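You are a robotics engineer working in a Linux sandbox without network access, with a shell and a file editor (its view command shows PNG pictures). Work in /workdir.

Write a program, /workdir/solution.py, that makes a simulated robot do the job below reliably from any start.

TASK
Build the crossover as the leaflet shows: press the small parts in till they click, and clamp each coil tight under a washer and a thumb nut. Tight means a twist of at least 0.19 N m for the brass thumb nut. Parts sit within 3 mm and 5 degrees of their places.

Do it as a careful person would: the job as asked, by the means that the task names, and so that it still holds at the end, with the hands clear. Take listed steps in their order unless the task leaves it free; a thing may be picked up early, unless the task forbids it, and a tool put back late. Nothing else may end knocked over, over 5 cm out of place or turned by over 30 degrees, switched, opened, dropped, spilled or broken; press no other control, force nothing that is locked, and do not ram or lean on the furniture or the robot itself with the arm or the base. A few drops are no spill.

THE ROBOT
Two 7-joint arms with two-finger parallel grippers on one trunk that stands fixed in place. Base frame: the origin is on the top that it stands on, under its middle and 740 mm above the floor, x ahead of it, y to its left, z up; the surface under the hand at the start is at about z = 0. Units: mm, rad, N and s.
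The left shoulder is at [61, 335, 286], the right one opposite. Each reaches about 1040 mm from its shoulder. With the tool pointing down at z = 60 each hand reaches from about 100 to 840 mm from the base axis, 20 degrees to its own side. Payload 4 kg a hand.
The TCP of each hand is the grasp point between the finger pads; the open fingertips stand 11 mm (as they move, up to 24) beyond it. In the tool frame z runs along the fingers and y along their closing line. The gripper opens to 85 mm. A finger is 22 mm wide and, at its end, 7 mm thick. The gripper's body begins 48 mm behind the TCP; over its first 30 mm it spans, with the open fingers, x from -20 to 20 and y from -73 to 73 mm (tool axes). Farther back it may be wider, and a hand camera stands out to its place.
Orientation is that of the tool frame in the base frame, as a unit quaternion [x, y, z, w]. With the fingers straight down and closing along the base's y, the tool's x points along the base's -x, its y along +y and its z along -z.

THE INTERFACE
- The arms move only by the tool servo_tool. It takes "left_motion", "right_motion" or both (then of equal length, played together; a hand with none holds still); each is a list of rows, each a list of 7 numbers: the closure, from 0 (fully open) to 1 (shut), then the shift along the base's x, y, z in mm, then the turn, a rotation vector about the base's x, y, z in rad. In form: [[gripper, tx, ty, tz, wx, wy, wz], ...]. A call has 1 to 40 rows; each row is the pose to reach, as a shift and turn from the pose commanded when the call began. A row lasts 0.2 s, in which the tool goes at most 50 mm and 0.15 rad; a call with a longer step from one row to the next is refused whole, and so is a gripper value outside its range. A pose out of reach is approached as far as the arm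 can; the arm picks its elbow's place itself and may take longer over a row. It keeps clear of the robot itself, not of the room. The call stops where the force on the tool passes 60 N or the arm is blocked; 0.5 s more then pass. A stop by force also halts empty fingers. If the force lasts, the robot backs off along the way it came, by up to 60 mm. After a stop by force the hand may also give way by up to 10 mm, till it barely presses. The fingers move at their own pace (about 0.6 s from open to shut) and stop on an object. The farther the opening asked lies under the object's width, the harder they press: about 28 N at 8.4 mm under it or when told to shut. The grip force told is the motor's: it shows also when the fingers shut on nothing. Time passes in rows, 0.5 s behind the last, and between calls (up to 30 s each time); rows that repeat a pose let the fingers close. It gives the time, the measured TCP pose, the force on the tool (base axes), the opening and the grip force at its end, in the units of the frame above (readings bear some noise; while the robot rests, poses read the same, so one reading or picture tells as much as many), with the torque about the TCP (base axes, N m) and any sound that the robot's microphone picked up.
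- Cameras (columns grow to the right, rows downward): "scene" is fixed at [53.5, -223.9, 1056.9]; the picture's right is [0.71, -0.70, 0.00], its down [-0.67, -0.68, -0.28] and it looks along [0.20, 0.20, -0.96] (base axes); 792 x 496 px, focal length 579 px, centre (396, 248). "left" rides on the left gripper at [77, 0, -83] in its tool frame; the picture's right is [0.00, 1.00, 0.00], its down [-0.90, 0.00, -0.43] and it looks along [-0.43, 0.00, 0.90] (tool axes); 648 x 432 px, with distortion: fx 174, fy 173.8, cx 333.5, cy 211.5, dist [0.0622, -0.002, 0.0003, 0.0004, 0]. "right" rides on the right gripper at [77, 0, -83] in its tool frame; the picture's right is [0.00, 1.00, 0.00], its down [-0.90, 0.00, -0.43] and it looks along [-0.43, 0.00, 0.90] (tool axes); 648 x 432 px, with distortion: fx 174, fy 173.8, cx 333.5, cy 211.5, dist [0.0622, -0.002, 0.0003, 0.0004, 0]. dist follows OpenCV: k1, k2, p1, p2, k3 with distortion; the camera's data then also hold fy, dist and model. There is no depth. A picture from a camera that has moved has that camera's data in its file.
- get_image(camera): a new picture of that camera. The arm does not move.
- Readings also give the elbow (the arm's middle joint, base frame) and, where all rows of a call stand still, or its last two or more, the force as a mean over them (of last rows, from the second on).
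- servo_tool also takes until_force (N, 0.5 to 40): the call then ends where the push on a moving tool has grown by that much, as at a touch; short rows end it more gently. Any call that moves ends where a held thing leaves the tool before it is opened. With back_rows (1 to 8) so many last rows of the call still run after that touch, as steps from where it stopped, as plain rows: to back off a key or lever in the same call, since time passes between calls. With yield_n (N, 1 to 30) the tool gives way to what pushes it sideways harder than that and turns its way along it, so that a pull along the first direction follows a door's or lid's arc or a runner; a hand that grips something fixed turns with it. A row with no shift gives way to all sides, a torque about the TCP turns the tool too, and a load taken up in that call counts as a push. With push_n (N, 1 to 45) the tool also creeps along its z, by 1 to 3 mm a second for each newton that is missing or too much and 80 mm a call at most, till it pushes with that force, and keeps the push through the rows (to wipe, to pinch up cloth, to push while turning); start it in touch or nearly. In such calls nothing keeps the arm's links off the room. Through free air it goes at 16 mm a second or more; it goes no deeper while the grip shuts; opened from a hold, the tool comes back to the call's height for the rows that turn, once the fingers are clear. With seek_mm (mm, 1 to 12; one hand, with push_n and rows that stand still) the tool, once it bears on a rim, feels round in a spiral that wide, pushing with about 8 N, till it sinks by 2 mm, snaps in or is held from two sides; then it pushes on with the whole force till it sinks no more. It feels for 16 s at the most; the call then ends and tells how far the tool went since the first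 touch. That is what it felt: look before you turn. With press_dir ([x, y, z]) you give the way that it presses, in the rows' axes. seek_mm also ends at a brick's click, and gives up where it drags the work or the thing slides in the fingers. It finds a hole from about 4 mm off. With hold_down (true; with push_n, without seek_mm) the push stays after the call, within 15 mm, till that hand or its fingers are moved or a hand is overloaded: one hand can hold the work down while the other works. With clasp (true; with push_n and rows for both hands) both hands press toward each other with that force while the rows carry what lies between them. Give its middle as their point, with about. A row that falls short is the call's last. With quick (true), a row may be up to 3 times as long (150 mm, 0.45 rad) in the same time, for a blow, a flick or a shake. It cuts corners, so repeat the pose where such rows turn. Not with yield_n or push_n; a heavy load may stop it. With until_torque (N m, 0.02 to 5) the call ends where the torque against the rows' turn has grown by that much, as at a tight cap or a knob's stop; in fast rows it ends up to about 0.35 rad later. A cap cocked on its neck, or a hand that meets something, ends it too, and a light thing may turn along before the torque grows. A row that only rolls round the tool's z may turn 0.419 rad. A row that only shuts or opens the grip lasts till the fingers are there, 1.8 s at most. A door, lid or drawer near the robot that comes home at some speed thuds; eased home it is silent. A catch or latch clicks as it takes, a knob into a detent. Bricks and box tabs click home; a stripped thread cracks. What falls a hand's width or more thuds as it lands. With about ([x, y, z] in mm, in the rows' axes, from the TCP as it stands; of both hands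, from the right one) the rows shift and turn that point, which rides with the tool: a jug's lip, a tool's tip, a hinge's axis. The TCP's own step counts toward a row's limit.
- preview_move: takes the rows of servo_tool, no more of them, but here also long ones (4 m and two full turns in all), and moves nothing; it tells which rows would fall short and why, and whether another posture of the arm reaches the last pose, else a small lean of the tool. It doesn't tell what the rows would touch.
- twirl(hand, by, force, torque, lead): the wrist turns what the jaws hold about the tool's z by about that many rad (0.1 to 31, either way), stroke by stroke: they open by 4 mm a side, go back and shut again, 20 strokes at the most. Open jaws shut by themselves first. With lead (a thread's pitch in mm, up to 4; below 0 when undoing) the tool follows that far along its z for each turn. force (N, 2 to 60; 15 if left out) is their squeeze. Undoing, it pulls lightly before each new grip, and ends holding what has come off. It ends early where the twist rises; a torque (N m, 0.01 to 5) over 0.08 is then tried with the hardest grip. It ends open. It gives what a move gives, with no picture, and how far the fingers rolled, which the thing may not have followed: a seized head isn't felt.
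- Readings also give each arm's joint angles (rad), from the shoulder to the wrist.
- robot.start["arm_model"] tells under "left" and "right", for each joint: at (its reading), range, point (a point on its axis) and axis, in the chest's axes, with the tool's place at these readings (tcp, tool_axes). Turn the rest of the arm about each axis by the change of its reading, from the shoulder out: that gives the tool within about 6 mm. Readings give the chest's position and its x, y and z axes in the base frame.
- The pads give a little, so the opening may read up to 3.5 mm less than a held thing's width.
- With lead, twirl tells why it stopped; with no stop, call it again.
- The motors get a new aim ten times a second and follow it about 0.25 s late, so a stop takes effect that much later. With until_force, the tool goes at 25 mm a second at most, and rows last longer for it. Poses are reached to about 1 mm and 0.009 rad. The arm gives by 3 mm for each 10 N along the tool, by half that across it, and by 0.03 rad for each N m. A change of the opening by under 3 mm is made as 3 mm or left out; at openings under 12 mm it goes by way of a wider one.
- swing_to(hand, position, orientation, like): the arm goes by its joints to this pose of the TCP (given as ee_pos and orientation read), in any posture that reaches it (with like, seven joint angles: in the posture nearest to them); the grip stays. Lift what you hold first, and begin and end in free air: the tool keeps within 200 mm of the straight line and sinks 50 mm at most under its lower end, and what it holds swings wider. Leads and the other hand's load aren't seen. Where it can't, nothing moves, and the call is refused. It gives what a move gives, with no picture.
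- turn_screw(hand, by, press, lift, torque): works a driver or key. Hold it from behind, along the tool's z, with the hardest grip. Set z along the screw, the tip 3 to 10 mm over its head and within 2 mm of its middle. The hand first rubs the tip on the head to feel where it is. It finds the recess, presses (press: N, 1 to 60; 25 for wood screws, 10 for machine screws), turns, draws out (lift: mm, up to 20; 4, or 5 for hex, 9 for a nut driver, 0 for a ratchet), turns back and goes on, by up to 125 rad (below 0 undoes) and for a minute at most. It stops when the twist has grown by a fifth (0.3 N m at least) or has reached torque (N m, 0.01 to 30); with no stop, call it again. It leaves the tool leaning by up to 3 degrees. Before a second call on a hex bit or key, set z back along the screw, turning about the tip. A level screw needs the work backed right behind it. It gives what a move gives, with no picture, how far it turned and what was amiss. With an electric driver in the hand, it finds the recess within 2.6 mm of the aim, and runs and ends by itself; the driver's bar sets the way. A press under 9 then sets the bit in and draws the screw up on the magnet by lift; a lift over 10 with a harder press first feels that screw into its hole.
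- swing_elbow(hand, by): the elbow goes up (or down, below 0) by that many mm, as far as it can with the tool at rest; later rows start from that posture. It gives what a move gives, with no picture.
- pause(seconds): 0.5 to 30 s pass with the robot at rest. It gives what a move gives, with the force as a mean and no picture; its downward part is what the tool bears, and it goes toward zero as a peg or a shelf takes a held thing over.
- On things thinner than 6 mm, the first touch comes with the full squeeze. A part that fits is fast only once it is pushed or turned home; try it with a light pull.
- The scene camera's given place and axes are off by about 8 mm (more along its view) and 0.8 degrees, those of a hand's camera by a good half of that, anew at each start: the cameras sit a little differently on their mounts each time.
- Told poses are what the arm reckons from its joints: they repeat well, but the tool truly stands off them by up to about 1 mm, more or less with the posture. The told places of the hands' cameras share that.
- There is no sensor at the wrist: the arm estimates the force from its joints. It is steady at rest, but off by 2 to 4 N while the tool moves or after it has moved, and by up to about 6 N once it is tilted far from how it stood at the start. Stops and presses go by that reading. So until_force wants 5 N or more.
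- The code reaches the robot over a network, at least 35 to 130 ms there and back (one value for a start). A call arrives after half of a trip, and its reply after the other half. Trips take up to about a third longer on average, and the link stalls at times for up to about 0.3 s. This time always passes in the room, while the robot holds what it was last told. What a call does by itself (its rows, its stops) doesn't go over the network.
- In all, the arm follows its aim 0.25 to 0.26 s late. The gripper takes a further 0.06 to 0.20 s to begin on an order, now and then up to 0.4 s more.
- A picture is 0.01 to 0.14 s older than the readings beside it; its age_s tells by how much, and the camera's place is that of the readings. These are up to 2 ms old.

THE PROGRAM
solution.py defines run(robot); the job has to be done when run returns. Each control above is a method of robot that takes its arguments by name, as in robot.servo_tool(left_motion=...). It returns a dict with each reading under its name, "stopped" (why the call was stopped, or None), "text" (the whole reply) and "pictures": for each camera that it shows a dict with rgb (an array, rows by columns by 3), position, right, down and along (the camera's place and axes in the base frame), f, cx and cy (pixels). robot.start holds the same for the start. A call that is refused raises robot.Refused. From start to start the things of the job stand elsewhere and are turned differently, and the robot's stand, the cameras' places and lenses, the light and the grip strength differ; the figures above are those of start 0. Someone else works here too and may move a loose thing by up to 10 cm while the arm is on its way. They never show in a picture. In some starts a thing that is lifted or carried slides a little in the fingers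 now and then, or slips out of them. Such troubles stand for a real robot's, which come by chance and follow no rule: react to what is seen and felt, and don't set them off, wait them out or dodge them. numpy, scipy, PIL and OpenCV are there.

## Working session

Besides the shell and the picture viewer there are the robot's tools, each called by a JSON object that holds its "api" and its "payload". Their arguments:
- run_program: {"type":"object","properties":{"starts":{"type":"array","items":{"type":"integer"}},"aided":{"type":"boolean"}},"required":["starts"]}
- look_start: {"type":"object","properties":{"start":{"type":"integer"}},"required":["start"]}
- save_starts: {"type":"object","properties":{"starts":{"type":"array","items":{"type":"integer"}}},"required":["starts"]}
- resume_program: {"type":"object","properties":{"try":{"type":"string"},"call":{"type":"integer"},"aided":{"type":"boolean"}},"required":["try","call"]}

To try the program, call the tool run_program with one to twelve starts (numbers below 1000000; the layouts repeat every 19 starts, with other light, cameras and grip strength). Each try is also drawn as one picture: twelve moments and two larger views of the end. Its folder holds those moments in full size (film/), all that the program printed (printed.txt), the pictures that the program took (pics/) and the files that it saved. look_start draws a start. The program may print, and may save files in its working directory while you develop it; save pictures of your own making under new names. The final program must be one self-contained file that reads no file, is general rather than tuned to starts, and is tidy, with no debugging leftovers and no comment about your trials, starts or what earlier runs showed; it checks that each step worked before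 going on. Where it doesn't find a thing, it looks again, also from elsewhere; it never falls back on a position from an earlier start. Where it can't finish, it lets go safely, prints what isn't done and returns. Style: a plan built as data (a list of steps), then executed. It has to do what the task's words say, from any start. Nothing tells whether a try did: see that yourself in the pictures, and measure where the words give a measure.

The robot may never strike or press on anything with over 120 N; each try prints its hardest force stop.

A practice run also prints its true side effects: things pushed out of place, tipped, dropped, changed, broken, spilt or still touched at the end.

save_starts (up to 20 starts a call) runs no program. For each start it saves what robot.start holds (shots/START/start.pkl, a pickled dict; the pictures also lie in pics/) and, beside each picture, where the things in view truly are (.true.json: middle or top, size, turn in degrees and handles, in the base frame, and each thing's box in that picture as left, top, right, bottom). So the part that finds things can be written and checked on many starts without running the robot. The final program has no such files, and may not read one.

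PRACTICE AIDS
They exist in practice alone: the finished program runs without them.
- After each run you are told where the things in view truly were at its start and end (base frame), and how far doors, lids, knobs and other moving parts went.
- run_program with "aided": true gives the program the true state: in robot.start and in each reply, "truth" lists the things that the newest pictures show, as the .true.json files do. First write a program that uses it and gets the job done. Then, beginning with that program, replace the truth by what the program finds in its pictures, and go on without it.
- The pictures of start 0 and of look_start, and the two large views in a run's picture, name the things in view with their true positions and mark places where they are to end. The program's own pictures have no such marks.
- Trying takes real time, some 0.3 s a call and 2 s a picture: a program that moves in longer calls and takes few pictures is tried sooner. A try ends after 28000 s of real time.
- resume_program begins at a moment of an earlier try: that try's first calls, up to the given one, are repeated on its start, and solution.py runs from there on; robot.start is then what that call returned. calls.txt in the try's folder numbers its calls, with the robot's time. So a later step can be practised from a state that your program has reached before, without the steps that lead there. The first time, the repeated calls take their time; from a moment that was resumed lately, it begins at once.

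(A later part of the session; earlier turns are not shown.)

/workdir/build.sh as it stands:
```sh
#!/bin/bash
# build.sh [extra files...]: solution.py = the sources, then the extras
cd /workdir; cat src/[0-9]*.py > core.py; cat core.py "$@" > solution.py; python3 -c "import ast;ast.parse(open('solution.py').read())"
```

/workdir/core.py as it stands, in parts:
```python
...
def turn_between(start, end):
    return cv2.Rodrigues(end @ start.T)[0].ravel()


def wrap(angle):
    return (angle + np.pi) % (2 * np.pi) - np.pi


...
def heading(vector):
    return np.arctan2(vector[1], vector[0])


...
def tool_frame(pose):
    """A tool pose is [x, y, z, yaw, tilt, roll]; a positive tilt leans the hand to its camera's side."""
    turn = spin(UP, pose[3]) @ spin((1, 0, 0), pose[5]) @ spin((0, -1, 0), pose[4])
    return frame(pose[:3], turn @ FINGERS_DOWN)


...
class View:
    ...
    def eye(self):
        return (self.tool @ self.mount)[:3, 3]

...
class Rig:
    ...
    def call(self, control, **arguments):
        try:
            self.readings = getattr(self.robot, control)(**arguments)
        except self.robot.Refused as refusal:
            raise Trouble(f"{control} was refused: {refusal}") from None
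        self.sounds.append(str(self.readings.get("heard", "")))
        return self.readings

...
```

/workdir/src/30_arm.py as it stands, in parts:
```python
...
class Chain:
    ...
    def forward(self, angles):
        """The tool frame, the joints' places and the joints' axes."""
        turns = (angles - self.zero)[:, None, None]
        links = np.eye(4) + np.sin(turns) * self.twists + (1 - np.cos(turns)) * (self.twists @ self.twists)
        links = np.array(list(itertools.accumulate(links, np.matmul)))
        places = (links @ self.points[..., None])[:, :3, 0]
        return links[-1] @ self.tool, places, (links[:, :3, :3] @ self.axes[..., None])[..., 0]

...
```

```bash
cd /workdir; cat src/70_build.py
```

```text
# ---------------------------------------------------------------- building

HIGH = 335
ATTEMPTS = 12
# Calibration poses over the board, and the places that each hand surveys: for the left hand, in the board's frame.
BOARD_VIEWS = [(0, 35, 105, 0, 0), (0, 10, 95, 0, 0.35), (-15, 0, 100, 0.8, -0.3), (0, 0, 130, 1.2, 0),
               (20, 0, 100, 1.57, 0), (0, -25, 100, 2.6, -0.1)]
SURVEY_POINTS = [(-60, -230), (-260, -200), (-280, -10), (-290, 170)]


class Builder:
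    def __init__(self, robot):
        self.rig = Rig(robot)
        self.world = self.planner = None

    # ---- getting about

    def travel(self, hand, goals, opening=None, margin=1.0):
        """Goes to the first of these poses to which there is a free way; tells whether there was one."""
        opening = hand.opening if opening is None else opening
        solids = self.world.solids(hand.part) if self.world else ROBOT_SOLIDS
        obstacles = Obstacles(solids + [BENCH_TOP], hand.other.balls())
        space = Space(hand, obstacles, opening, hand.part and hand.part.kind, hand.held)
        for goal in goals:
            route = in_reach(hand, goal) and space.gap(goal) > margin and space.route(hand.pose, hand.angles, goal)
            if route:
                if hand.part is None:
                    hand.aim_opening(opening)
                hand.drive(route.waypoints)
                return True
        return False

    def park(self, hand):
        if not hand.parked:
            shoulder, yaw = hand.chain.points[1, :3], hand.pose[3] + 0.5 * hand.side * hand.angles[6]
            spots = itertools.product((0.9, 0.5, 0.1, -0.2), (430, 340, 280), (0, 1.2, -1.2))
            poses = [np.r_[(shoulder + reach * level(hand.side * angle))[:2], HIGH, yaw + turn, 0, 0]
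                     for angle, reach, turn in spots]
            if not self.travel(hand, poses, margin=30):
                raise Trouble(f"the {hand.name} hand has no way out of the other's way")
            hand.lift_elbow()
            hand.parked, hand.parked_balls = True, hand.balls()

    def look_over(self, hand, point, height=250, turn=0.0):
        """A picture from straight over a point; None if this hand can't get there."""
        self.park(hand.other)
        poses = []
        for up, yaw in itertools.product((0, 90), (0, 0.8, -0.8, 1.6, -1.6, 2.4, -2.4, np.pi)):
            pose = np.array([0, 0, 0, hand.pose[3] + turn + yaw, -0.3, 0])
            pose[:3] = np.r_[point[:2], height + up] - apply(tool_frame(pose), CAMERA_MOUNT[:3, 3])
            poses.append(pose)
        return hand.look() if self.travel(hand, poses, FULL_OPENING, margin=15) else None

    # ---- finding things

    def find_bench(self):
        for hand in self.rig.hands:
            hand.aim_opening(FULL_OPENING)
            hand.go(at_height(hand.pose, HIGH))
        views = []
        for x, y, tilt in ((330, 150, -0.1), (360, 130, -0.4), (350, 260, -0.3)):
            for hand in sorted(self.rig.hands, key=lambda hand: hand.side * hand.pose[1]):
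                self.travel(hand, [np.array([x, y * hand.side, HIGH, yaw * hand.side, tilt, 0]) for yaw in (0, 0.4, 0.8)])
                views.append((hand, hand.look()))
            board = find_board([view for _, view in views])
            if board is not None:
                self.world = World(board)
                self.planner = Planner(self.rig, self.world)
                return views
        raise Trouble("the board is nowhere to be seen")

    def calibrate_hand(self, hand):
        self.park(hand.other)
        board, views = self.world.board, []
        for up in (0, 25, 50):
            for x, y, z, yaw, tilt in BOARD_VIEWS:
                pose = np.r_[apply(board, (x * hand.side, y, z + up)), heading(board[:3, 1]) + yaw * hand.side, tilt, 0]
                if self.travel(hand, [pose, raised(pose, 40)], FULL_OPENING, margin=10):
                    views.append(hand.look())
            fit = calibrate(views, board) if len(views) >= 4 else None
            if fit:
                hand.mount, hand.board = fit
                return views
        raise Trouble(f"the {hand.name} camera doesn't make out the board's print")

    def survey(self, hand, height=250, turn=0.0):
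        views = [self.look_over(hand, apply(self.world.board, (x * hand.side, y, 0)), height, turn)
                 for x, y in SURVEY_POINTS]
        return [view for view in views if view]

    def prepare(self):
        views = self.find_bench()
        left, right = self.rig.hands
        self.calibrate_hand(left)
        self.calibrate_hand(right)
        for hand, view in views:
            view.mount = hand.mount
        self.world = self.planner.world = World(left.board)
        self.world.leaflet, self.world.leaflet_half = find_leaflet(self.world, [view for _, view in views]), LEAFLET_HALF + 3
        update_parts(self.world, self.survey(right) + self.survey(left))

    def search_near(self, hand, point):
        """Looks round a point from two sides and takes in what lies there now."""
        views = [self.look_over(hand, point, 230), self.look_over(hand, point + (45, 0, 0), 210, 1.2 * hand.side)]
        update_parts(self.world, [view for view in views if view])

    def search(self, kind):
        for (height, turn), hand in itertools.product(((220, 0.8), (300, -0.8)), self.rig.hands):
            if self.world.loose(kind):
                return
            update_parts(self.world, self.survey(hand, height, turn * hand.side))
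            self.search_near(hand, self.world.board[:3, 3])
        if not self.world.loose(kind):
            raise Trouble(f"no {kind.name} is to be seen")

    # ---- taking and laying down

    def pick(self, move):
        """Takes the part; tells False if it no longer lies as the move was planned."""
        hand, part, grasp = move.hand, move.part, move.grasp
        self.park(hand.other)
        if not self.travel(hand, [raised(grasp.pose, HOVER)], grasp.opening):
            raise Trouble(f"the way to the {part.kind.name} is blocked")
        if not measure_part(self.world, part, hand.look()):
            self.world.parts.remove(part)
            self.search_near(hand, part.middle)
            return False
        pose = facing_like(tool_pose(part.place @ inverse(grasp.held)), grasp.pose)
        obstacles = self.planner.obstacles(hand, part, bench=False)
        if (np.abs((pose - grasp.pose) / (8, 8, 3, 0.15, 0.1, 0.1)).max() > 1
                or grasp_gap(hand, obstacles, pose, grasp.width, grasp.opening) < 0.5):
            return False
        hand.settle(raised(pose, HOVER - 8))
        if hand.feel_to(pose) and hand.feel_to(pose) and hand.pose[2] > pose[2] + 2:
            self.world.parts.remove(part)
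            raise Trouble(f"the fingers met something on the way down to the {part.kind.name}", part.middle)
        hand.set_opening(0)
        if not -3.6 < hand.opening - grasp.width < 1.6:
            hand.set_opening(grasp.opening)
            self.world.parts.remove(part)
            raise Trouble(f"the fingers didn't get the {part.kind.name} squarely", part.middle)
        hand.part, hand.held = part, centred(inverse(hand.tool) @ part.place, grasp.held)
        hand.held = measure_held(hand, hand.look(), first=True)
        hand.go(raised(pose, HOVER), 12.0)
        return True

    def carry(self, hand, goals, hover, fitting=""):
        """Brings the held part over one of the goals and tells which; None if none can be had."""
        found = self.planner.delivery(hand, hand.part, hand.held, hand.opening, hand.pose, hand.angles,
                                      goals, hover, fitting)
        if found is None:
            return None
        hand.drive(found[1].waypoints)
        if hand.opening < min(hand.part.kind.size) - 4:
            raise Trouble(f"the {hand.part.kind.name} slipped out of the fingers")
        return found[0]

    def let_go(self, hand):
        hand.part.place = hand.tool @ hand.held
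        hand.part = hand.held = None
        hand.set_opening(hand.opening + 9)

    def lay_down(self, hand, places):
        part = hand.part
        for place in places:
            goal = self.carry(hand, tool_poses_at(place, part.kind, hand.held, RESTING_TILTS), HOVER)
            if goal is not None:
                hand.feel_to(raised(goal, -0.5), force=8)
                self.let_go(hand)
                part.place = place
                hand.go(raised(hand.pose, HOVER), 12.0)
                return
        raise Trouble(f"there is no room to lay the {part.kind.name} down")

    # ---- the leaflet's actions; each begins with the part in the hand

    def over_seat(self, hand, step):
        """Holds the part over its seat, allowing for any slide; gives the tool's pose at the seat."""
        hover = seat_hover(step)
        goal = self.carry(hand, seat_poses(step, hand.board, hand.held), hover, step.fitting)
        if goal is None:
            raise Trouble(f"there is no way to bring the {step.kind.name} to {step.fitting}")
        seat = tool_frame(goal) @ hand.held
        hand.held = measure_held(hand, hand.look())
        goal = tool_pose(seat @ inverse(hand.held))
        hand.settle(raised(goal, hover - 3))
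        self.rig.sounds.clear()
        return goal

    def lower(self, hand, goal, within):
        """Lowers the part with a light touch till it is within a height of its seat."""
        for _ in range(2):
            hand.feel_to(raised(goal, -1), step=2.5)
            if hand.pose[2] < goal[2] + within:
                return True
        return False

    def feel_in(self, hand, goal, within):
        """Lowers the part onto its stud or into its holes, feeling round for them if it bears on a rim."""
        if self.lower(hand, goal, within):
            return
        hand.servo([hand.pose] * 2, push_n=9, seek_mm=4, press_dir=[0, 0, -1])
        if not self.lower(hand, np.r_[hand.pose[:2], goal[2:]], within):
            raise Trouble(f"the {hand.part.kind.name} doesn't find its way in")

    def press_home(self, hand, step, part):
        """Presses on the part's top with the shut fingertips till it clicks."""
        top = apply(hand.board, step.seat) + UP * step.kind.size[2] / 2
        pose = np.r_[top + UP * fingertip(0), hand.pose[3], 0, 0]
        hand.go(raised(hand.pose, step.kind.size[2] + 14), 12.0)
        hand.aim_opening(0)
        hand.go(raised(pose, 24))
        hand.settle(raised(pose, 11))
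        for force in (22, 34):
            hand.feel_to(raised(pose, -0.3 * force - 2), force, step=1.5)
            if self.rig.heard("snap", "click"):
                return
        part.fitting = None
        raise Trouble(f"the {step.kind.name} doesn't click in", part.middle)

    def clip_in(self, hand, step):
        part, goal = hand.part, self.over_seat(hand, step)
        along = hand.board[:3, 0]
        for shift in (0, 1.5, -1.5):
            aim = np.r_[goal[:3] + shift * along, goal[3:]]
            if shift:
                hand.settle(raised(aim, seat_hover(step) - 3))
            if self.lower(hand, raised(aim, 3), 4.5):
                break
        else:
            raise Trouble(f"the {step.kind.name} doesn't lie down in its clip")
        self.let_go(hand)
        if not self.rig.heard("snap", "click"):
            self.press_home(hand, step, part)

    def plug_in(self, hand, step):
        part, goal = hand.part, self.over_seat(hand, step)
        self.feel_in(hand, goal, 6.5)
        if not self.rig.heard("snap", "click"):
            hand.feel_to(np.r_[hand.pose[:2], goal[2] - 6, goal[3:]], force=20, step=1.5)
        self.let_go(hand)
        if not self.rig.heard("snap", "click"):
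            self.press_home(hand, step, part)

    def slide_on(self, hand, step):
        self.feel_in(hand, self.over_seat(hand, step), 2.5)
        self.let_go(hand)

    def screw_on(self, hand, step):
        goal = self.over_seat(hand, step)
        self.feel_in(hand, goal, seat_hover(step) - 7)
        self.let_go(hand)
        for _ in range(7):
            reply = self.rig.call("twirl", hand=hand.name, by=31, force=15, torque=NUT_TORQUE, lead=THREAD_PITCH)
            if reply["stopped"] or hand.pose[2] < goal[2] - 1.5:
                break
        hand.aim_opening(hand.opening)

    # ---- a whole step

    def try_step(self, step):
        """One pick and place; tells whether it finished the step."""
        self.search(step.kind)
        move = self.planner.choose(step)
        hand, part = move.hand, move.part
        if not self.pick(move):
            return False
        if move.rest is not None:
            self.lay_down(hand, itertools.chain([move.rest], self.planner.free_places(part)))
            return False
        getattr(self, step.action)(hand, step)
        part.place, part.fitting = hand.board @ frame(step.seat), step.fitting
        hand.go(raised(hand.pose, HOVER), 12.0)
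        if not is_seated(part, hand.look()):
            self.world.parts.remove(part)
            raise Trouble(f"the {step.kind.name} doesn't sit as it should", part.middle)
        hand.lift_elbow()
        return True

    def recover(self, where):
        """Frees the working hand, lays down what it holds and looks again where things may have changed."""
        for hand in self.rig.hands:
            if hand.parked:
                continue
            if hand.part and hand.opening < min(hand.part.kind.size) - 4:
                self.world.parts.remove(hand.part)
                where, hand.part, hand.held = hand.pose[:3], None, None
            self.travel(hand, [raised(hand.pose, 45), backed(hand.pose, 60)], margin=-20)
            if hand.part:
                hand.part.place = hand.tool @ hand.held
                self.lay_down(hand, self.planner.free_places(hand.part))
            hand.lift_elbow()
            if where is not None:
                self.search_near(hand, where)
            return

    def do(self, step):
        trouble = None
        for _ in range(ATTEMPTS):
            try:
                if trouble:
                    self.recover(trouble.where)
                trouble = None
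                if self.try_step(step):
                    return
            except Trouble as error:
                print(f"{step.fitting}: {error}")
                trouble = error
        raise Trouble(f"the {step.kind.name} could not be fitted")

    def stand_clear(self):
        """Lays down whatever is still held and takes both hands away."""
        for hand in self.rig.hands:
            try:
                if hand.part:
                    self.recover(None)
                self.park(hand)
            except Trouble as trouble:
                print(trouble)


def run(robot):
    builder, todo = Builder(robot), list(PLAN)
    try:
        builder.prepare()
        while todo:
            builder.do(todo[0])
            todo.pop(0)
    except Trouble as trouble:
        print(f"Stopped: {trouble}")
    if builder.world:
        builder.stand_clear()
    for step in todo:
        print(f"Not done: {step.kind.name} at {step.fitting}")
    if not todo:
        print("The crossover is built.")
```

```bash
cd /workdir; cat fake.py fk.sh xtruth.py dev.py t9.py mont.py
```

```text
"""Kinematic stand-in for the robot, to try the planner on all layouts."""
import sys,time,io,contextlib,pickle,numpy as np,core
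from core import *
with contextlib.redirect_stdout(io.StringIO()):
    from t5 import things,bpose
np.set_printoptions(suppress=True,linewidth=160,precision=2)
exec(open('/workdir/xtruth.py').read())
class Fake:
    class Refused(Exception): pass
    def __init__(s,n):
        s.start=pickle.load(open(f'shots/{n}/start.pkl','rb')); s.r={k:v for k,v in s.start.items() if k!='pictures'}
        s.ch={h:Chain(s.start,h) for h in('left','right')}; s.q={h:np.array(s.start[h+'_joint angles']) for h in s.ch}; s.t=0; s.calls=0; s.pics=0
        s.T={h:frame(s.r[h+'_ee_pos'],Rotation.from_quat(s.r[h+'_orientation']).as_matrix()) for h in s.ch}; s.width=None
    def out(s,h,**k):
        s.r=dict(s.r,stopped=None,heard='snap'); s.r.update(k); s.calls+=1
        s.r[h+'_ee_pos']=s.T[h][:3,3].tolist(); s.r[h+'_orientation']=Rotation.from_matrix(s.T[h][:3,:3]).as_quat().tolist(); s.r[h+'_joint angles']=s.q[h].tolist(); return s.r
    def servo_tool(s,left_motion=None,right_motion=None,**k):
        h='left' if left_motion else 'right'; rows=left_motion or right_motion; T0=s.T[h].copy(); assert len(rows)<=40
        c=s.ch[h]; lo,hi=c.low,c.high; c.low,c.high=lo-.06,hi+.06
        for r in rows:
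            T=frame(T0[:3,3]+r[1:4],cv2.Rodrigues(np.array(r[4:]))[0]@T0[:3,:3])
            assert np.linalg.norm(T[:3,3]-s.T[h][:3,3])<=50 and np.linalg.norm(turn_between(T[:3,:3],s.T[h][:3,:3]))<=.15
            q=c.reach(s.q[h],T)
            if q is None: print('   UNREACHABLE',h,tool_pose(T),s.q[h]); break
            s.q[h],s.T[h]=q,T; s.t+=.2
        c.low,c.high=lo,hi; s.t+=.5
        w=85*(1-rows[-1][0])
        if w>1: s.width=None
        s.r[h+'_grip_width']=s.width if w<1 and s.width else w
        return s.out(h)
    def swing_elbow(s,hand,by):
        c=s.ch[hand]
        for i in range(60):
            tool,pl,ax=c.forward(s.q[hand]); J=np.hstack([np.cross(ax,tool[:3,3]-pl)/300,ax]).T
            n=np.linalg.svd(J)[2][-1]; rise=np.cross(ax[:3],pl[3]-pl[:3])[:,2]@n[:3]
            q=c.reach(s.q[hand]+n*np.sign(rise)*.04,s.T[hand])
            if q is None or c.elbow_slack(q)<3: break
            s.q[hand]=q
        return s.out(hand)
    def twirl(s,hand,**k): return s.out(hand,stopped='twist')
def trial(n,seed=0,verbose=True):
    rng=np.random.default_rng(seed); rob=Fake(n); bp=bpose(n); B=level_frame(bp[0],bp[1],0,bp[2]); TH=things(n)
    def look(h): rob.pics+=1; return type('V',(),{})()
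    core.Hand.look=look; core.find_board=lambda v:B; core.calibrate=lambda v,b:(CAMERA_MOUNT,B)
    lf=[o for o in TH if o['name']=='leaflet' and abs(apply(inverse(B),o['centre'])[0])<200]
    core.find_leaflet=lambda w,v: level_frame(*lf[0]['centre'][:2],0,np.radians(lf[0]['yaw'])) if lf else B@frame((0,240,0))
    parts=[truth_part(o) for o in TH if kind_of(o)]
    def upd(w,v):
        if not w.parts:
            w.parts=parts
            if seed:
                for p in parts:
                    for _ in range(50):
                        a=rng.uniform(0,6.28); q=p.middle+rng.uniform(20,100)*level(a); P=resting_place(p.kind,q[0],q[1],rng.uniform(0,6.28))
                        pts=with_radius(apply(P,outer_points(p.kind)),0); pts[:,2]=np.maximum(pts[:,2],5)
                        l=apply(inverse(B),q)
                        if Obstacles(w.solids(p)).clearance(pts)>8 and q[0]>60 and -420<l[0]<430 and l[1]>-400: p.place=P; break
    core.update_parts=upd; core.measure_part=lambda w,p,v:True; core.measure_held=lambda h,v,first=False:h.held; core.is_seated=lambda p,v:True
    b=Builder(rob); t0=time.time(); b.prepare(); notes=[f'prep {time.time()-t0:.0f}s/{rob.pics}p']
    ch=b.planner.choose
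    def choose(step):
        t=time.time()
        try: m=ch(step)
        except Trouble as e:
            pickle.dump((b.rig.readings,b.world,step,[{k:v for k,v in vars(h).items() if k!='rig'} for h in b.rig.hands]),open(f'v/fail_{n}_{seed}_{step.kind.name[:4]}.pkl','wb')); raise KeyError(f'{time.time()-t:.0f}s')
        rob.width=m.grasp.width
        notes.append(f"{'' if m.rest is None else '*'}{m.hand.name[0]}:{step.kind.name.split()[0][:4]}"+(f"(t{m.grasp.pose[4]:.1f} r{m.grasp.rank:.1f})" if m.grasp.rank<2.5 else '')+(f'[{time.time()-t:.0f}s]' if time.time()-t>3 else '')); return m
    b.planner.choose=choose
    so=core.Hand.set_opening
    def seto(h,o):
        if o==0: rob.width=b_last[0]
        so(h,o)
    b_last=[0]; pk=b.pick
    def pick(m): b_last[0]=m.grasp.width; return pk(m)
    b.pick=pick; core.Hand.set_opening=seto; core.ATTEMPTS=5; bad=0
    for step in PLAN:
        if not b.world.loose(step.kind): notes.append('none'); continue
        try: b.do(step)
        except (Trouble,KeyError) as t: notes.append(f'FAIL {t} {step.kind.name} {[p.middle for p in b.world.loose(step.kind)]}'); bad+=1; break
    b.stand_clear(); core.Hand.set_opening=so
    print(n,seed,f'{time.time()-t0:.0f}s sim {rob.t:.0f} calls {rob.calls} pics {rob.pics}',' '.join(notes),flush=True); return bad
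if __name__=='__main__':
    seed=int(sys.argv[1])
    for n in sys.argv[2:]:
        try: trial(int(n),seed)
        except Trouble as e: print(n,'CRASH',e)
export OPENBLAS_NUM_THREADS=1; cd /workdir; ./build.sh
timeout 560 python3 fake.py $1 0 1 2 3 4 5 6 7 8 9 > v/f1.txt 2>&1 &
timeout 560 python3 fake.py $1 10 11 12 13 14 15 16 17 18 > v/f2.txt 2>&1; wait; cat v/f1.txt v/f2.txt | uniq | cut -c1-420

KINDS={'blue cap':BLUE,'yellow cap':YELLOW,'red cap':RED,'fuse':FUSE,'resistor':RESISTOR,'plug':PLUG,'large copper':LARGE_COIL,'small copper':SMALL_COIL,'clamp washer':WASHER,'thumb nut':NUT}
def kind_of(o): return next((k for n,k in KINDS.items() if n in o['name']),None)
def truth_part(o):
    k=kind_of(o); c=np.array(o['centre']); y=np.radians(o['yaw'])
    if k.shape=='block':
        P=level_frame(*c,y)@frame((0,0,0),spin((1,0,0),np.radians(o['tilt'])))@frame((0,0,4))
        if abs(o['tilt']-90)<3: P[2,3]=round((c[2]-k.size[1]/2)/12)*12+k.size[1]/2
    else:
        P=level_frame(*c,y); h=k.size[2]/2; z=round((c[2]-h)/12)*12+h
        if abs(z-c[2])<.8: P[2,3]=z
        elif k.shape=='tube' and c[2]-h<11: P=P@frame((0,0,0),spin((0,1,0),-np.radians(o['tilt'])))
    return Part(k,P)
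import pickle,cv2,numpy as np,json,glob
import core
from core import *
np.set_printoptions(suppress=True,linewidth=160,precision=2)
def mk(d,mount=None):
    v=View.__new__(View); v.__dict__.update(d); v.rgb=v.rgb.astype(np.float32)
    if mount is not None: v.mount=mount
    return v
def ray(v,px):
    K=np.array([[v.focal[0],0,v.centre[0]],[0,v.focal[1],v.centre[1]],[0,0,1]])
    u=cv2.undistortPointsIter(np.array([[px]],float),K,v.dist,None,None,(3,50,1e-9))[0,0]
    d=(v.tool@v.mount)[:3,:3]@np.r_[u,1]; return d/np.linalg.norm(d)
def tri(vs,pxs):
    A=np.zeros((3,3));b=np.zeros(3)
    for v,p in zip(vs,pxs):
        d=ray(v,p);M=np.eye(3)-np.outer(d,d);A+=M;b+=M@v.eye
    x=np.linalg.solve(A,b); return x,[np.round(v.project(x)-p,1).tolist() for v,p in zip(vs,pxs)]
from fake import *
import fake
op=Builder.park
def park(s,h):
    try: op(s,h)
    except Trouble:
        print('PARK',h.name,h.pose,h.angles)
        sp=Space(h,Obstacles(s.world.solids()+[BENCH_TOP],h.other.balls()),h.opening)
        for a in (1,1.5,2,.4,0):
            g=np.r_[h.chain.points[1,:2]+300*level(h.side*a)[:2],335,h.pose[3]+.5*h.side*h.angles[6],0,0]
            print(a,in_reach(h,g),sp.gap(g),sp.gap(h.pose))
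        ps=between([h.pose,at_height(h.pose,335),g]); q=h.angles
        for p in ps[::2]:
            q=h.chain.reach(q,tool_frame(p)); print(p,q,round(sp.gap(p)),q is not None and round(sp.obstacles.clearance(h.chain.link_balls(q))))
            if q is None: break
        sys.exit()
Builder.park=park
trial(int(sys.argv[1]))
import cv2,numpy as np,sys,glob
# usage: mont.py out cols crop(x0,y0,x1,y1|-) scale files...
out,cols,crop,sc=sys.argv[1],int(sys.argv[2]),sys.argv[3],float(sys.argv[4])
ims=[]
for f in sys.argv[5:]:
    im=cv2.imread(f)
    if 'scene' not in f and 'film' not in f: im=cv2.rotate(im,cv2.ROTATE_180)
    if crop!='-':
        x0,y0,x1,y1=map(int,crop.split(','));im=im[y0:y1,x0:x1]
    im=cv2.resize(im,None,fx=sc,fy=sc,interpolation=cv2.INTER_CUBIC if sc>=1 else cv2.INTER_AREA)
    cv2.putText(im,f.split('/')[-1][:-4],(3,14),0,0.45,(0,255,255),1)
    ims.append(im)
H=max(i.shape[0] for i in ims);W=max(i.shape[1] for i in ims)
ims=[cv2.copyMakeBorder(i,0,H-i.shape[0],0,W-i.shape[1],0) for i in ims]
while len(ims)%cols: ims.append(np.zeros_like(ims[0]))
cv2.imwrite(out,np.vstack([np.hstack(ims[i:i+cols]) for i in range(0,len(ims),cols)]))
```

View /workdir/start0/pics/000_scene.png

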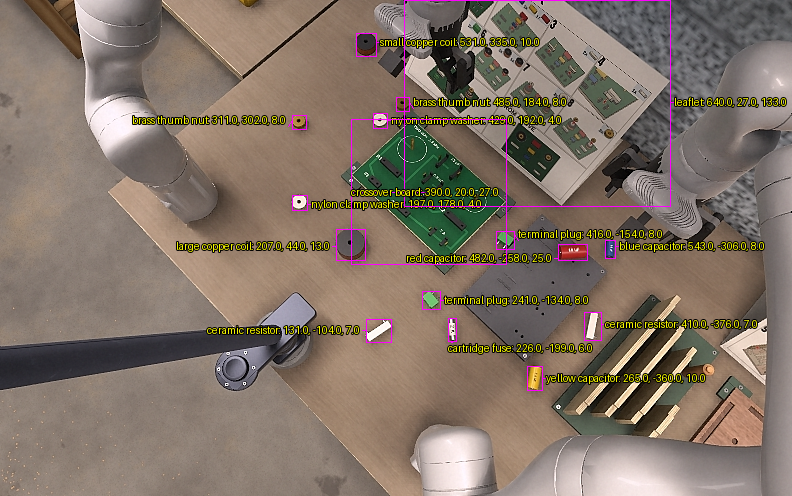

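```bash
cd /workdir; python3 - <<'E'
import pickle,numpy as np
np.set_printoptions(suppress=True,linewidth=160,precision=2)
s=pickle.load(open('shots/0/start.pkl','rb'))
for h in ('left','right'):
    m=s['arm_model'][h]
    for k in m: print(h,k,np.array(m[k]))
for n in range(19):
    s=pickle.load(open(f'shots/{n}/start.pkl','rb'))
    print(n,np.array(s['left_ee_pos']),np.array(s['left_joint angles']),np.array(s['right_ee_pos']),np.array(s['right_joint angles']))
E
cat t5.py; ls runs
```

```text
left at [ 0.22  0.43 -0.49  1.48  0.21  1.28  2.41]
left range [[-3.05  3.05]
 [-2.2   2.2 ]
 [-3.05  3.05]
 [ 0.03  2.53]
 [-3.05  3.05]
 [-2.04  2.04]
 [-3.05  3.05]]
left point [[  60.   330.  -128.3]
 [  61.1  335.3    0. ]
 [ 148.5  322.7  191.1]
 [ 230.7  298.9  383.4]
 [ 375.8  160.7  325.7]
 [ 451.4   92.8  295.7]
 [ 451.2   92.4  128.3]]
left axis [[ 0.    0.   -1.  ]
 [ 0.21  0.98  0.  ]
 [ 0.41 -0.09  0.91]
 [ 0.61  0.77 -0.2 ]
 [ 0.71 -0.64 -0.28]
 [ 0.67  0.75 -0.  ]
 [ 0.   -0.   -1.  ]]
left slides [False False False False False False False]
left tcp [451.3  92.2 -13.8]
left tool_axes [[-1. -0.  0.]
 [-0.  1. -0.]
 [ 0. -0. -1.]]
right at [-0.7   0.6  -1.42  1.51  0.59  1.54  2.44]
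right range [[-3.05  3.05]
 [-2.2   2.2 ]
 [-3.05  3.05]
 [ 0.03  2.53]
 [-3.05  3.05]
 [-2.04  2.04]
 [-3.05  3.05]]
right point [[  60.  -330.  -128.3]
 [  56.5 -334.1    0. ]
 [ 142.6 -415.6  174. ]
 [ 229.4 -488.1  351.4]
 [ 384.9 -349.2  348. ]
 [ 465.5 -280.6  344.5]
 [ 465.6 -280.2  177. ]]
right axis [[ 0.    0.    1.  ]
 [ 0.65  0.76  0.  ]
 [-0.43  0.36 -0.83]
 [-0.52  0.65  0.56]
 [-0.76 -0.65  0.03]
 [-0.65  0.76 -0.  ]
 [-0.   -0.    1.  ]]
right slides [False False False False False False False]
right tcp [ 465.8 -280.1   35. ]
right tool_axes [[-1. -0. -0.]
 [-0.  1.  0.]
 [ 0.  0. -1.]]
0 [451.2  92.4 272. ] [ 0.21  0.43 -0.49  1.48  0.21  1.28  2.41] [ 465.9 -279.8  320.9] [-0.7   0.6  -1.42  1.51  0.59  1.54  2.44]
1 [429.2 164.6 336.3] [-0.06  0.29 -0.65  1.49  0.17  1.43  2.55] [ 497.3 -219.4  270.2] [-0.35  0.54 -0.96  1.5   0.45  1.34  2.49]
2 [504.6 339.5 257.6] [ 0.74  0.59  1.24  1.59 -0.56  1.37 -2.57] [451.5 -87.5 270.1] [ 0.2   0.45 -0.53  1.47  0.23  1.28  2.39]
3 [545.7 485.3 261.7] [ 0.15  0.59  0.81  1.34 -0.42  1.38 -2.49] [452.2 -84.1 268.1] [ 0.22  0.45 -0.52  1.47  0.23  1.28  2.38]
4 [434.7 149.5 318.2] [-0.07  0.34 -0.73  1.5   0.23  1.39  2.47] [ 486.  -243.2  318.8] [-0.49  0.53 -1.15  1.43  0.48  1.48  2.5 ]
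5 [439.2 135.9 260. ] [ 0.06  0.38 -0.58  1.61  0.22  1.22  2.46] [ 498.6 -346.5  277.2] [ 0.71  0.52  1.18  1.57 -0.48  1.38 -2.62]
6 [450.9  91.7 311.2] [ 0.29  0.39 -0.38  1.39  0.15  1.39  2.47] [ 458.2 -292.4  247.5] [-0.76  0.75 -1.51  1.71  0.76  1.43  2.28]
7 [580.5  76.6 250.6] [ 0.25  0.74 -0.46  1.02  0.31  1.44  2.5 ] [ 441.3 -317.4  268.3] [-0.87  0.74 -1.6   1.72  0.74  1.48  2.32]
8 [440.7 131.3 278.5] [ 0.08  0.37 -0.57  1.56  0.21  1.27  2.47] [ 363.4 -281.5  345.1] [ 2.01 -0.55  1.21  1.77  0.51  1.58  2.29]
9 [474.4 265.  313.5] [-0.52  0.44 -1.02  1.49  0.38  1.42  2.62] [ 423.  -180.4  309.7] [-0.22  0.3  -0.81  1.59  0.22  1.34  2.52]
10 [471.6 270.3 339.1] [-0.58  0.45 -1.13  1.44  0.41  1.5   2.61] [ 442.2 -127.1  252.6] [ 0.04  0.42 -0.65  1.6   0.27  1.21  2.4 ]
11 [434.3 152.2 312.8] [-0.02  0.32 -0.64  1.52  0.19  1.36  2.51] [ 469.5 -273.6  300. ] [-0.68  0.64 -1.42  1.55  0.63  1.5   2.39]
12 [386.5 247.5 314.1] [-0.84  0.38 -1.46  1.73  0.38  1.39  2.46] [ 434.4 -151.5  332.7] [-0.05  0.32 -0.69  1.47  0.2   1.43  2.5 ]
13 [437.7 137.6 334.1] [ 0.1   0.32 -0.52  1.44  0.15  1.43  2.53] [ 427.  -171.3  292.1] [-0.18  0.34 -0.79  1.61  0.24  1.3   2.49]
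14 [420.1 187.1 292.1] [-0.08  0.26 -0.58  1.65  0.15  1.27  2.61] [ 501.6 -210.1  239.9] [-0.28  0.56 -0.87  1.54  0.44  1.25  2.49]
15 [580.7  90.6 271.3] [ 0.17  0.73 -0.59  1.    0.39  1.5   2.48] [ 470.7 -271.8  309.6] [-0.67  0.62 -1.4   1.52  0.61  1.51  2.41]
16 [442.6 126.  304.5] [ 0.12  0.36 -0.53  1.48  0.18  1.35  2.48] [ 538.5 -379.5  265.4] [ 0.46  0.55  0.94  1.45 -0.45  1.37 -2.64]
17 [428.6 168.1 336.3] [-0.26  0.35 -0.94  1.49  0.28  1.45  2.45] [ 463.8 -283.4  247.2] [-0.56  0.46 -0.97  1.69  0.4   1.21  2.63]
18 [424.8 175.6 261.7] [-0.15  0.34 -0.73  1.69  0.24  1.2   2.5 ] [ 435.9 -144.9  249. ] [-0.01  0.39 -0.64  1.66  0.25  1.18  2.44]
from cam0 import *
import json
from scipy.optimize import least_squares
def things(s):
    seen={}
    for c in ('scene','left','right'):
        for t in json.load(open(f'shots/{s}/pics/000_{c}.true.json'))['things']: seen.setdefault((t['name'],tuple(t['centre'])),t)
    return list(seen.values())
def bpose(s):
    for t in things(s):
        if t['name']=='crossover board': return (*t['centre'][:2],np.radians(t['yaw']))
    for t in things(s):
        if t['name']=='spine board':
            a=np.radians(t['yaw']-90); return (t['centre'][0]-456*np.cos(a),t['centre'][1]-456*np.sin(a),a)
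def scam(s):
    p=pickle.load(open(f'shots/{s}/start.pkl','rb'))['pictures']['scene']
    T=[t for t in json.load(open(f'shots/{s}/pics/000_scene.true.json'))['things'] if t['size'][0]<60 and 'box' in t]
    P=np.array([t['centre'] for t in T]);U=np.array([[(t['box'][0]+t['box'][2])/2,(t['box'][1]+t['box'][3])/2] for t in T])-.5
    r=least_squares(lambda x:np.r_[(Cam(p,x).proj(P)-U).ravel()/.5,x/np.array([8,8,15,.015,.015,.015])],np.zeros(6),loss='soft_l1')
    return Cam(p,r.x)
if __name__=='__main__':
    cams={s:scam(s) for s in range(19)}; poses={s:bpose(s) for s in range(19)}
    pickle.dump((cams,poses),open('scams.pkl','wb'))
    print({s:np.round(poses[s],2).tolist() for s in poses})
    def grid(im,x0,y1,res,step):
        H,W=im.shape[:2]
        for x in range(int(np.ceil(x0/step))*step,int(x0+W*res),step):
            cv2.putText(im,str(x),(int((x-x0)/res)-10,12),0,0.4,(0,255,255),1)
            for y in range(int(np.ceil((y1-H*res)/step))*step,y1,step):
                cv2.circle(im,(int((x-x0)/res),int((y1-y)/res)),1,(0,0,255),-1)
                cv2.putText(im,str(y),(0,int((y1-y)/res)+4),0,0.4,(0,255,255),1)
        return im
    S=[]
    for s in range(19):
        im=ortho(cams[s],poses[s],10,-600,950,-520,480,1).astype(float); im[im.sum(2)==0]=np.nan; S.append(im)
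    cv2.imwrite('v/a.png',grid(np.nan_to_num(np.nanmedian(S,0)).astype(np.uint8),-600,480,1,50))
    ims=[grid(ortho(cams[s],poses[s],106,380,700,-200,200,.7),380,200,.7,50) for s in (9,13,1)]
    cv2.imwrite('v/b.png',np.hstack(ims))
002_start0
003_start0
004_start0
005_start0
006_start0
007_start0
008_start0
009_start0
010_start0
011_start0
012_start0
013_start0
```

```bash
cd /workdir; cat > x6.py <<'E'

def postures(chain, side, pose):
    tool = tool_frame(pose)
    way = tool[:3, 3] - 309 * tool[:3, 2] - chain.points[1, :3]
    span, upper, fore = np.linalg.norm(way), 421, 314
    if not 258 < span < 722: return []
    lean = np.arccos(way[2] / span) - np.arccos((upper ** 2 + span ** 2 - fore ** 2) / (2 * upper * span))
    bend = np.arccos((span ** 2 - upper ** 2 - fore ** 2) / (2 * upper * fore))
    angles = np.array([-side * heading(way), lean, 0, bend, 0, 0, 0])
    straight, _, axes = chain.forward(angles)
    basis = np.array([np.cross(axes[5], axes[4]), axes[5], axes[4]])
    a, b, c = Rotation.from_matrix(basis @ tool[:3, :3] @ straight[:3, :3].T @ basis.T).as_euler("ZYZ")
    c *= np.sign(axes[4] @ axes[6])
    out = []
    for w in ((a, b, c), (a + np.pi, -b, c + np.pi)):
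        q = np.r_[angles[:4], wrap(np.array(w))]
        for _ in range(5):
            t, places, axes = chain.forward(q)
            miss = np.concatenate([(tool[:3, 3] - t[:3, 3]) / 300, turn_between(t[:3, :3], tool[:3, :3])])
            J = np.hstack([np.cross(axes, t[:3, 3] - places) / 300, axes])
            q = q + J @ np.linalg.solve(J.T @ J + 1e-5 * np.eye(6), miss)
        out.append(q)
    return sorted(out, key=lambda q: abs(q[4]))

def swing(rig, hand, pose):
    q = postures(hand.chain, hand.side, np.array(pose, float))[0]
    t0 = rig.readings['time']; q0 = hand.angles
    T = tool_frame(np.array(pose, float))
    try:
        r = rig.call('swing_to', hand=hand.name, position=T[:3, 3].tolist(), orientation=Rotation.from_matrix(T[:3, :3]).as_quat().tolist(), like=q.tolist())
    except Trouble as e:
        print(e); return
    print(hand.name, pose, 'dt', round(r['time'] - t0, 2), 'dq', np.round(q - q0, 2), '\n   miss q', np.round(hand.angles - q, 2), 'pose', np.round(hand.pose - pose, 2), r['stopped'])
    return r

def run(robot):
    np.set_printoptions(suppress=True, linewidth=160)
    rig = Rig(robot); L, R = rig.hands
    r = swing(rig, L, [451, 92, 300, 0, 0, 0]); print(r['text'])
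    swing(rig, L, [400, 500, 250, 2.5, 0, 0])
    swing(rig, L, [400, 500, 250, -1.2, 0, 0])
    swing(rig, L, [300, 200, 120, -1.0, -0.5, 0])
    swing(rig, L, [390, 60, 100, 1.57, 0, 0])
    swing(rig, L, [220, 50, 70, 0.3, 0.4, 0])
    swing(rig, L, [330, 330, 60, 1.0, 0, 0])
    swing(rig, L, [335, 330, 60, 1.05, 0, 0])
    swing(rig, R, [400, -300, 100, 0.5, 0, 0])
    swing(rig, R, [300, -100, 100, -1.5, -1.0, 0])
    swing(rig, R, [300, -100, 200, 1.5, 0.5, 0])
    swing(rig, R, [640, -250, 100, 1.5, 0, 0])
E
./build.sh x6.py
```

```text
(no output)
```

{"api": "run_program", "payload": {"starts": [0], "aided": true}}

```text
start 0: the program ran to its end; ended at 70 s after 12 calls; force stops 0; side effects: none; picture: runs/014_start0/film.png
truly, at the start (base frame, mm): large copper coil middle [207.0, 44.0, 13.0], turned 41.0 degrees; nylon clamp washer middle [429.0, 192.0, 4.0], turned -27.0 degrees; small copper coil middle [531.0, 335.0, 10.0], turned 8.0 degrees; nylon clamp washer middle [197.0, 178.0, 4.0], turned -165.0 degrees; brass thumb nut middle [485.0, 184.0, 8.0], turned 79.0 degrees; brass thumb nut middle [311.0, 302.0, 8.0], turned 37.0 degrees; red capacitor middle [482.0, -258.0, 25.0], turned -42.0 degrees; yellow capacitor middle [265.0, -360.0, 10.0], turned -149.0 degrees; blue capacitor middle [543.0, -306.0, 8.0], turned -144.0 degrees; cartridge fuse middle [226.0, -199.0, 6.0], turned -132.0 degrees; ceramic resistor middle [410.0, -376.0, 7.0], turned -151.0 degrees; ceramic resistor middle [131.0, -104.0, 7.0], turned -11.0 degrees; terminal plug middle [241.0, -134.0, 8.0], turned -97.0 degrees; terminal plug middle [416.0, -154.0, 8.0], turned 99.0 degrees; leaflet middle [640.0, 27.0, 133.0], turned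 -89.0 degrees; crossover board middle [390.0, 20.0, 27.0], turned -90.0 degrees
truly, at the end (base frame, mm): large copper coil middle [207.0, 44.0, 13.0], turned 41.0 degrees; nylon clamp washer middle [429.0, 192.0, 4.0], turned -27.0 degrees; small copper coil middle [531.0, 335.0, 10.0], turned 8.0 degrees; nylon clamp washer middle [197.0, 178.0, 4.0], turned -165.0 degrees; brass thumb nut middle [485.0, 184.0, 8.0], turned 79.0 degrees; brass thumb nut middle [311.0, 302.0, 8.0], turned 37.0 degrees; red capacitor middle [482.0, -258.0, 25.0], turned -42.0 degrees; yellow capacitor middle [265.0, -360.0, 10.0], turned -149.0 degrees; blue capacitor middle [543.0, -306.0, 8.0], turned -144.0 degrees; cartridge fuse middle [226.0, -199.0, 6.0], turned -132.0 degrees; ceramic resistor middle [410.0, -376.0, 7.0], turned -151.0 degrees; ceramic resistor middle [131.0, -104.0, 7.0], turned -11.0 degrees; terminal plug middle [241.0, -134.0, 8.0], turned -97.0 degrees; terminal plug middle [416.0, -154.0, 8.0], turned 99.0 degrees; leaflet middle [630.0, 16.0, 133.0], turned -83.0 degrees; spine board middle [390.0, -436.0, 50.0], turned 0.0 degrees
346, 2.587]
left_elbow: [194.0, 260.0, 679.0]
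right_ee_pos: [465.9, -279.8, 320.8]
right_orientation: [0.0, 1.0, 0.001, 0.001]
right_contact_force: [0.0, 0.0, 0.0]
right_wrist_torque: [0.0, 0.01, -0.01]
right_grip_width: 85.1
right_grasp_force: 0.1
right_joint angles: [-0.703, 0.599, -1.417, 1.506, 0.59, 1.536, 2.438]
right_elbow: [229.9, -487.9, 637.1]
chest position: [-0.0, 0.3, 285.6]
chest axes: [[1.0, 0.0, 0.0], [0.0, 1.0, 0.0], [0.0, 0.0, 1.0]]
left [400, 500, 250, 2.5, 0, 0] dt 5.1 dq [-0.98 -0.14  0.04  0.36 -0.01 -0.22 -1.48] 
   miss q [ 0.02 -0.    0.03 -0.   -0.01  0.    0.01] pose [ 0.1  0.5  0.5  0.  -0.  -0. ] None
left [400, 500, 250, -1.2, 0, 0] dt 8.2 dq [-0.02  0.   -0.03  0.    0.01 -0.   -2.59] 
   miss q [ 0.03 -0.    0.04  0.   -0.01 -0.    0.02] pose [ 0.2  0.1  0.2 -0.   0.   0. ] None
left [300, 200, 120, -1.0, -0.5, 0] dt 4.9 dq [ 1.11  0.32 -0.04  0.16  0.18  0.   -1.47] 
   miss q [ 0.03 -0.    0.04  0.   -0.02 -0.01  0.02] pose [-0.1 -0.3  0.1 -0.   0.   0. ] None
left [390, 60, 100, 1.57, 0, 0] dt 11.6 dq [-0.01 -0.   -0.04 -0.08 -0.15 -0.39  3.79] 
   miss q [-0.03  0.   -0.03 -0.    0.03  0.   -0.03] pose [ 0.    0.1  -0.3   0.01  0.    0.  ] None
left [220, 50, 70, 0.3, 0.4, 0] dt 3.1 dq [ 0.77 -0.03  0.04  0.4   0.77 -0.16 -0.16] 
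   miss q [-0.    0.   -0.01  0.    0.01  0.   -0.01] pose [-0.2  0.  -0.2  0.   0.   0. ] None
left [330, 330, 60, 1.0, 0, 0] dt 5.1 dq [-1.43 -0.1  -0.    0.14 -0.79 -0.26  1.46] 
   miss q [ 0.01  0.    0.01 -0.   -0.    0.    0.  ] pose [-0.1 -0.1 -0.2 -0.   0.   0. ] None
left [335, 330, 60, 1.05, 0, 0] dt 1.0 dq [-0.01  0.   -0.01 -0.01  0.    0.01 -0.05] 
   miss q [ 0.01 -0.    0.01  0.   -0.02 -0.01  0.02] pose [ 0.   0.  -0.3  0.   0.  -0. ] None
right [400, -300, 100, 0.5, 0, 0] dt 15.6 dq [ 0.79 -0.19  1.42  0.64 -0.59 -0.95 -5.16] 
   miss q [ 0.02  0.    0.02 -0.   -0.02  0.    0.02] pose [ 0.6 -0.3 -0.1  0.   0.   0. ] None
right [300, -100, 100, -1.5, -1.0, 0] dt 5.0 dq [-0.21  0.39 -0.01  0.33 -1.45  0.4  -0.28] 
   miss q [ 0.01  0.01  0.01 -0.   -0.    0.01  0.  ] pose [-0.1  0.1 -0.3 -0.  -0.  -0. ] None
right [300, -100, 200, 1.5, 0.5, 0] dt 5.4 dq [ 0.45 -0.73 -0.01 -0.14  0.69 -0.32  1.61] 
   miss q [-0.09  0.   -0.09 -0.    0.   -0.01 -0.01] pose [-0.1  0.4  0.  -0.   0.   0. ] None
right [640, -250, 100, 1.5, 0, 0] dt 3.5 dq [-0.12  0.76  0.09 -1.07  0.78  0.38 -0.4 ] 
   miss q [ 0.   -0.    0.01  0.   -0.01 -0.    0.01] pose [-0.1  -0.6  -0.3  -0.    0.01 -0.  ] None
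```

View /workdir/runs/014_start0/film.png

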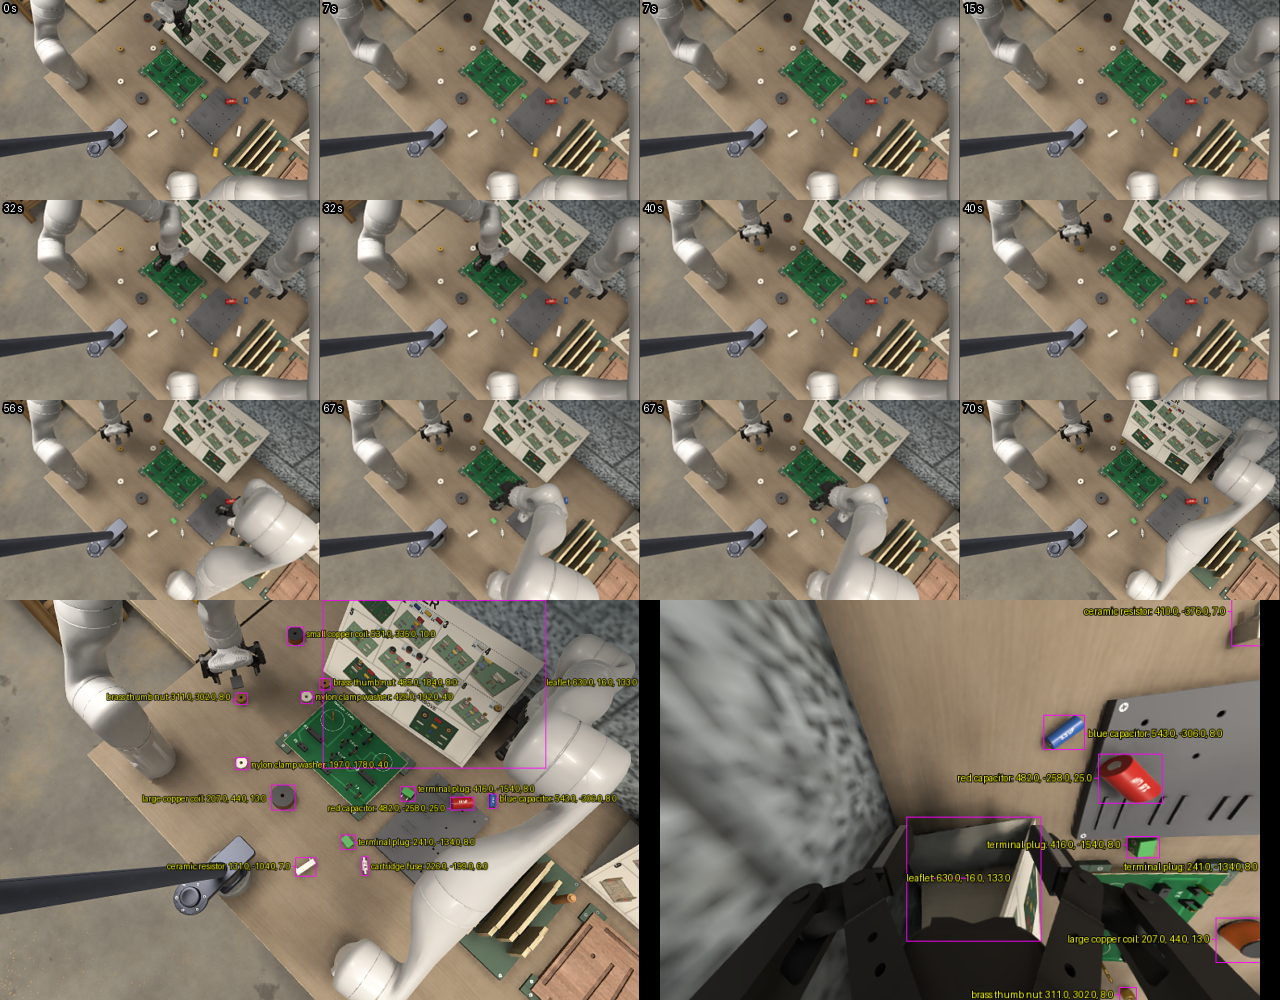

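```bash
cd /workdir; ls runs/014_start0/ runs/014_start0/film; cat runs/014_start0/calls.txt | cut -c1-200; head -12 runs/014_start0/printed.txt
```

```text
runs/014_start0/:
calls.txt
film
film.png
pics
printed.txt
solution.py

runs/014_start0/film:
00_0s.png
01_7s.png
02_7s.png
03_15s.png
04_32s.png
05_32s.png
06_40s.png
07_40s.png
08_56s.png
09_67s.png
10_67s.png
11_70s.png
1 1.9 s swing_to
2 7.0 s swing_to
3 15.2 s swing_to
4 20.1 s swing_to
5 31.7 s swing_to
6 34.8 s swing_to
7 39.9 s swing_to
8 40.9 s swing_to
9 56.5 s swing_to
10 61.5 s swing_to
11 66.9 s swing_to
12 70.4 s swing_to
left [451, 92, 300, 0, 0, 0] dt 1.9 dq [ 0.33 -0.06  0.5  -0.05 -0.21  0.07  0.19] 
   miss q [-0.03 -0.   -0.04  0.    0.01 -0.   -0.01] pose [ 0.2  0.1 -0.3 -0.   0.  -0. ] None
time: 1.9
left_ee_pos: [451.2, 92.1, 299.7]
left_orientation: [0.0, 1.0, -0.002, 0.001]
left_contact_force: [-0.6, 0.2, 1.8]
left_wrist_torque: [-0.1, -0.17, -0.13]
left_grip_width: 85.1
left_grasp_force: 0.1
left_joint angles: [0.517, 0.367, -0.037, 1.428, 0.012, 1.346, 2.587]
left_elbow: [194.0, 260.0, 679.0]
right_ee_pos: [465.9, -279.8, 320.8]
```

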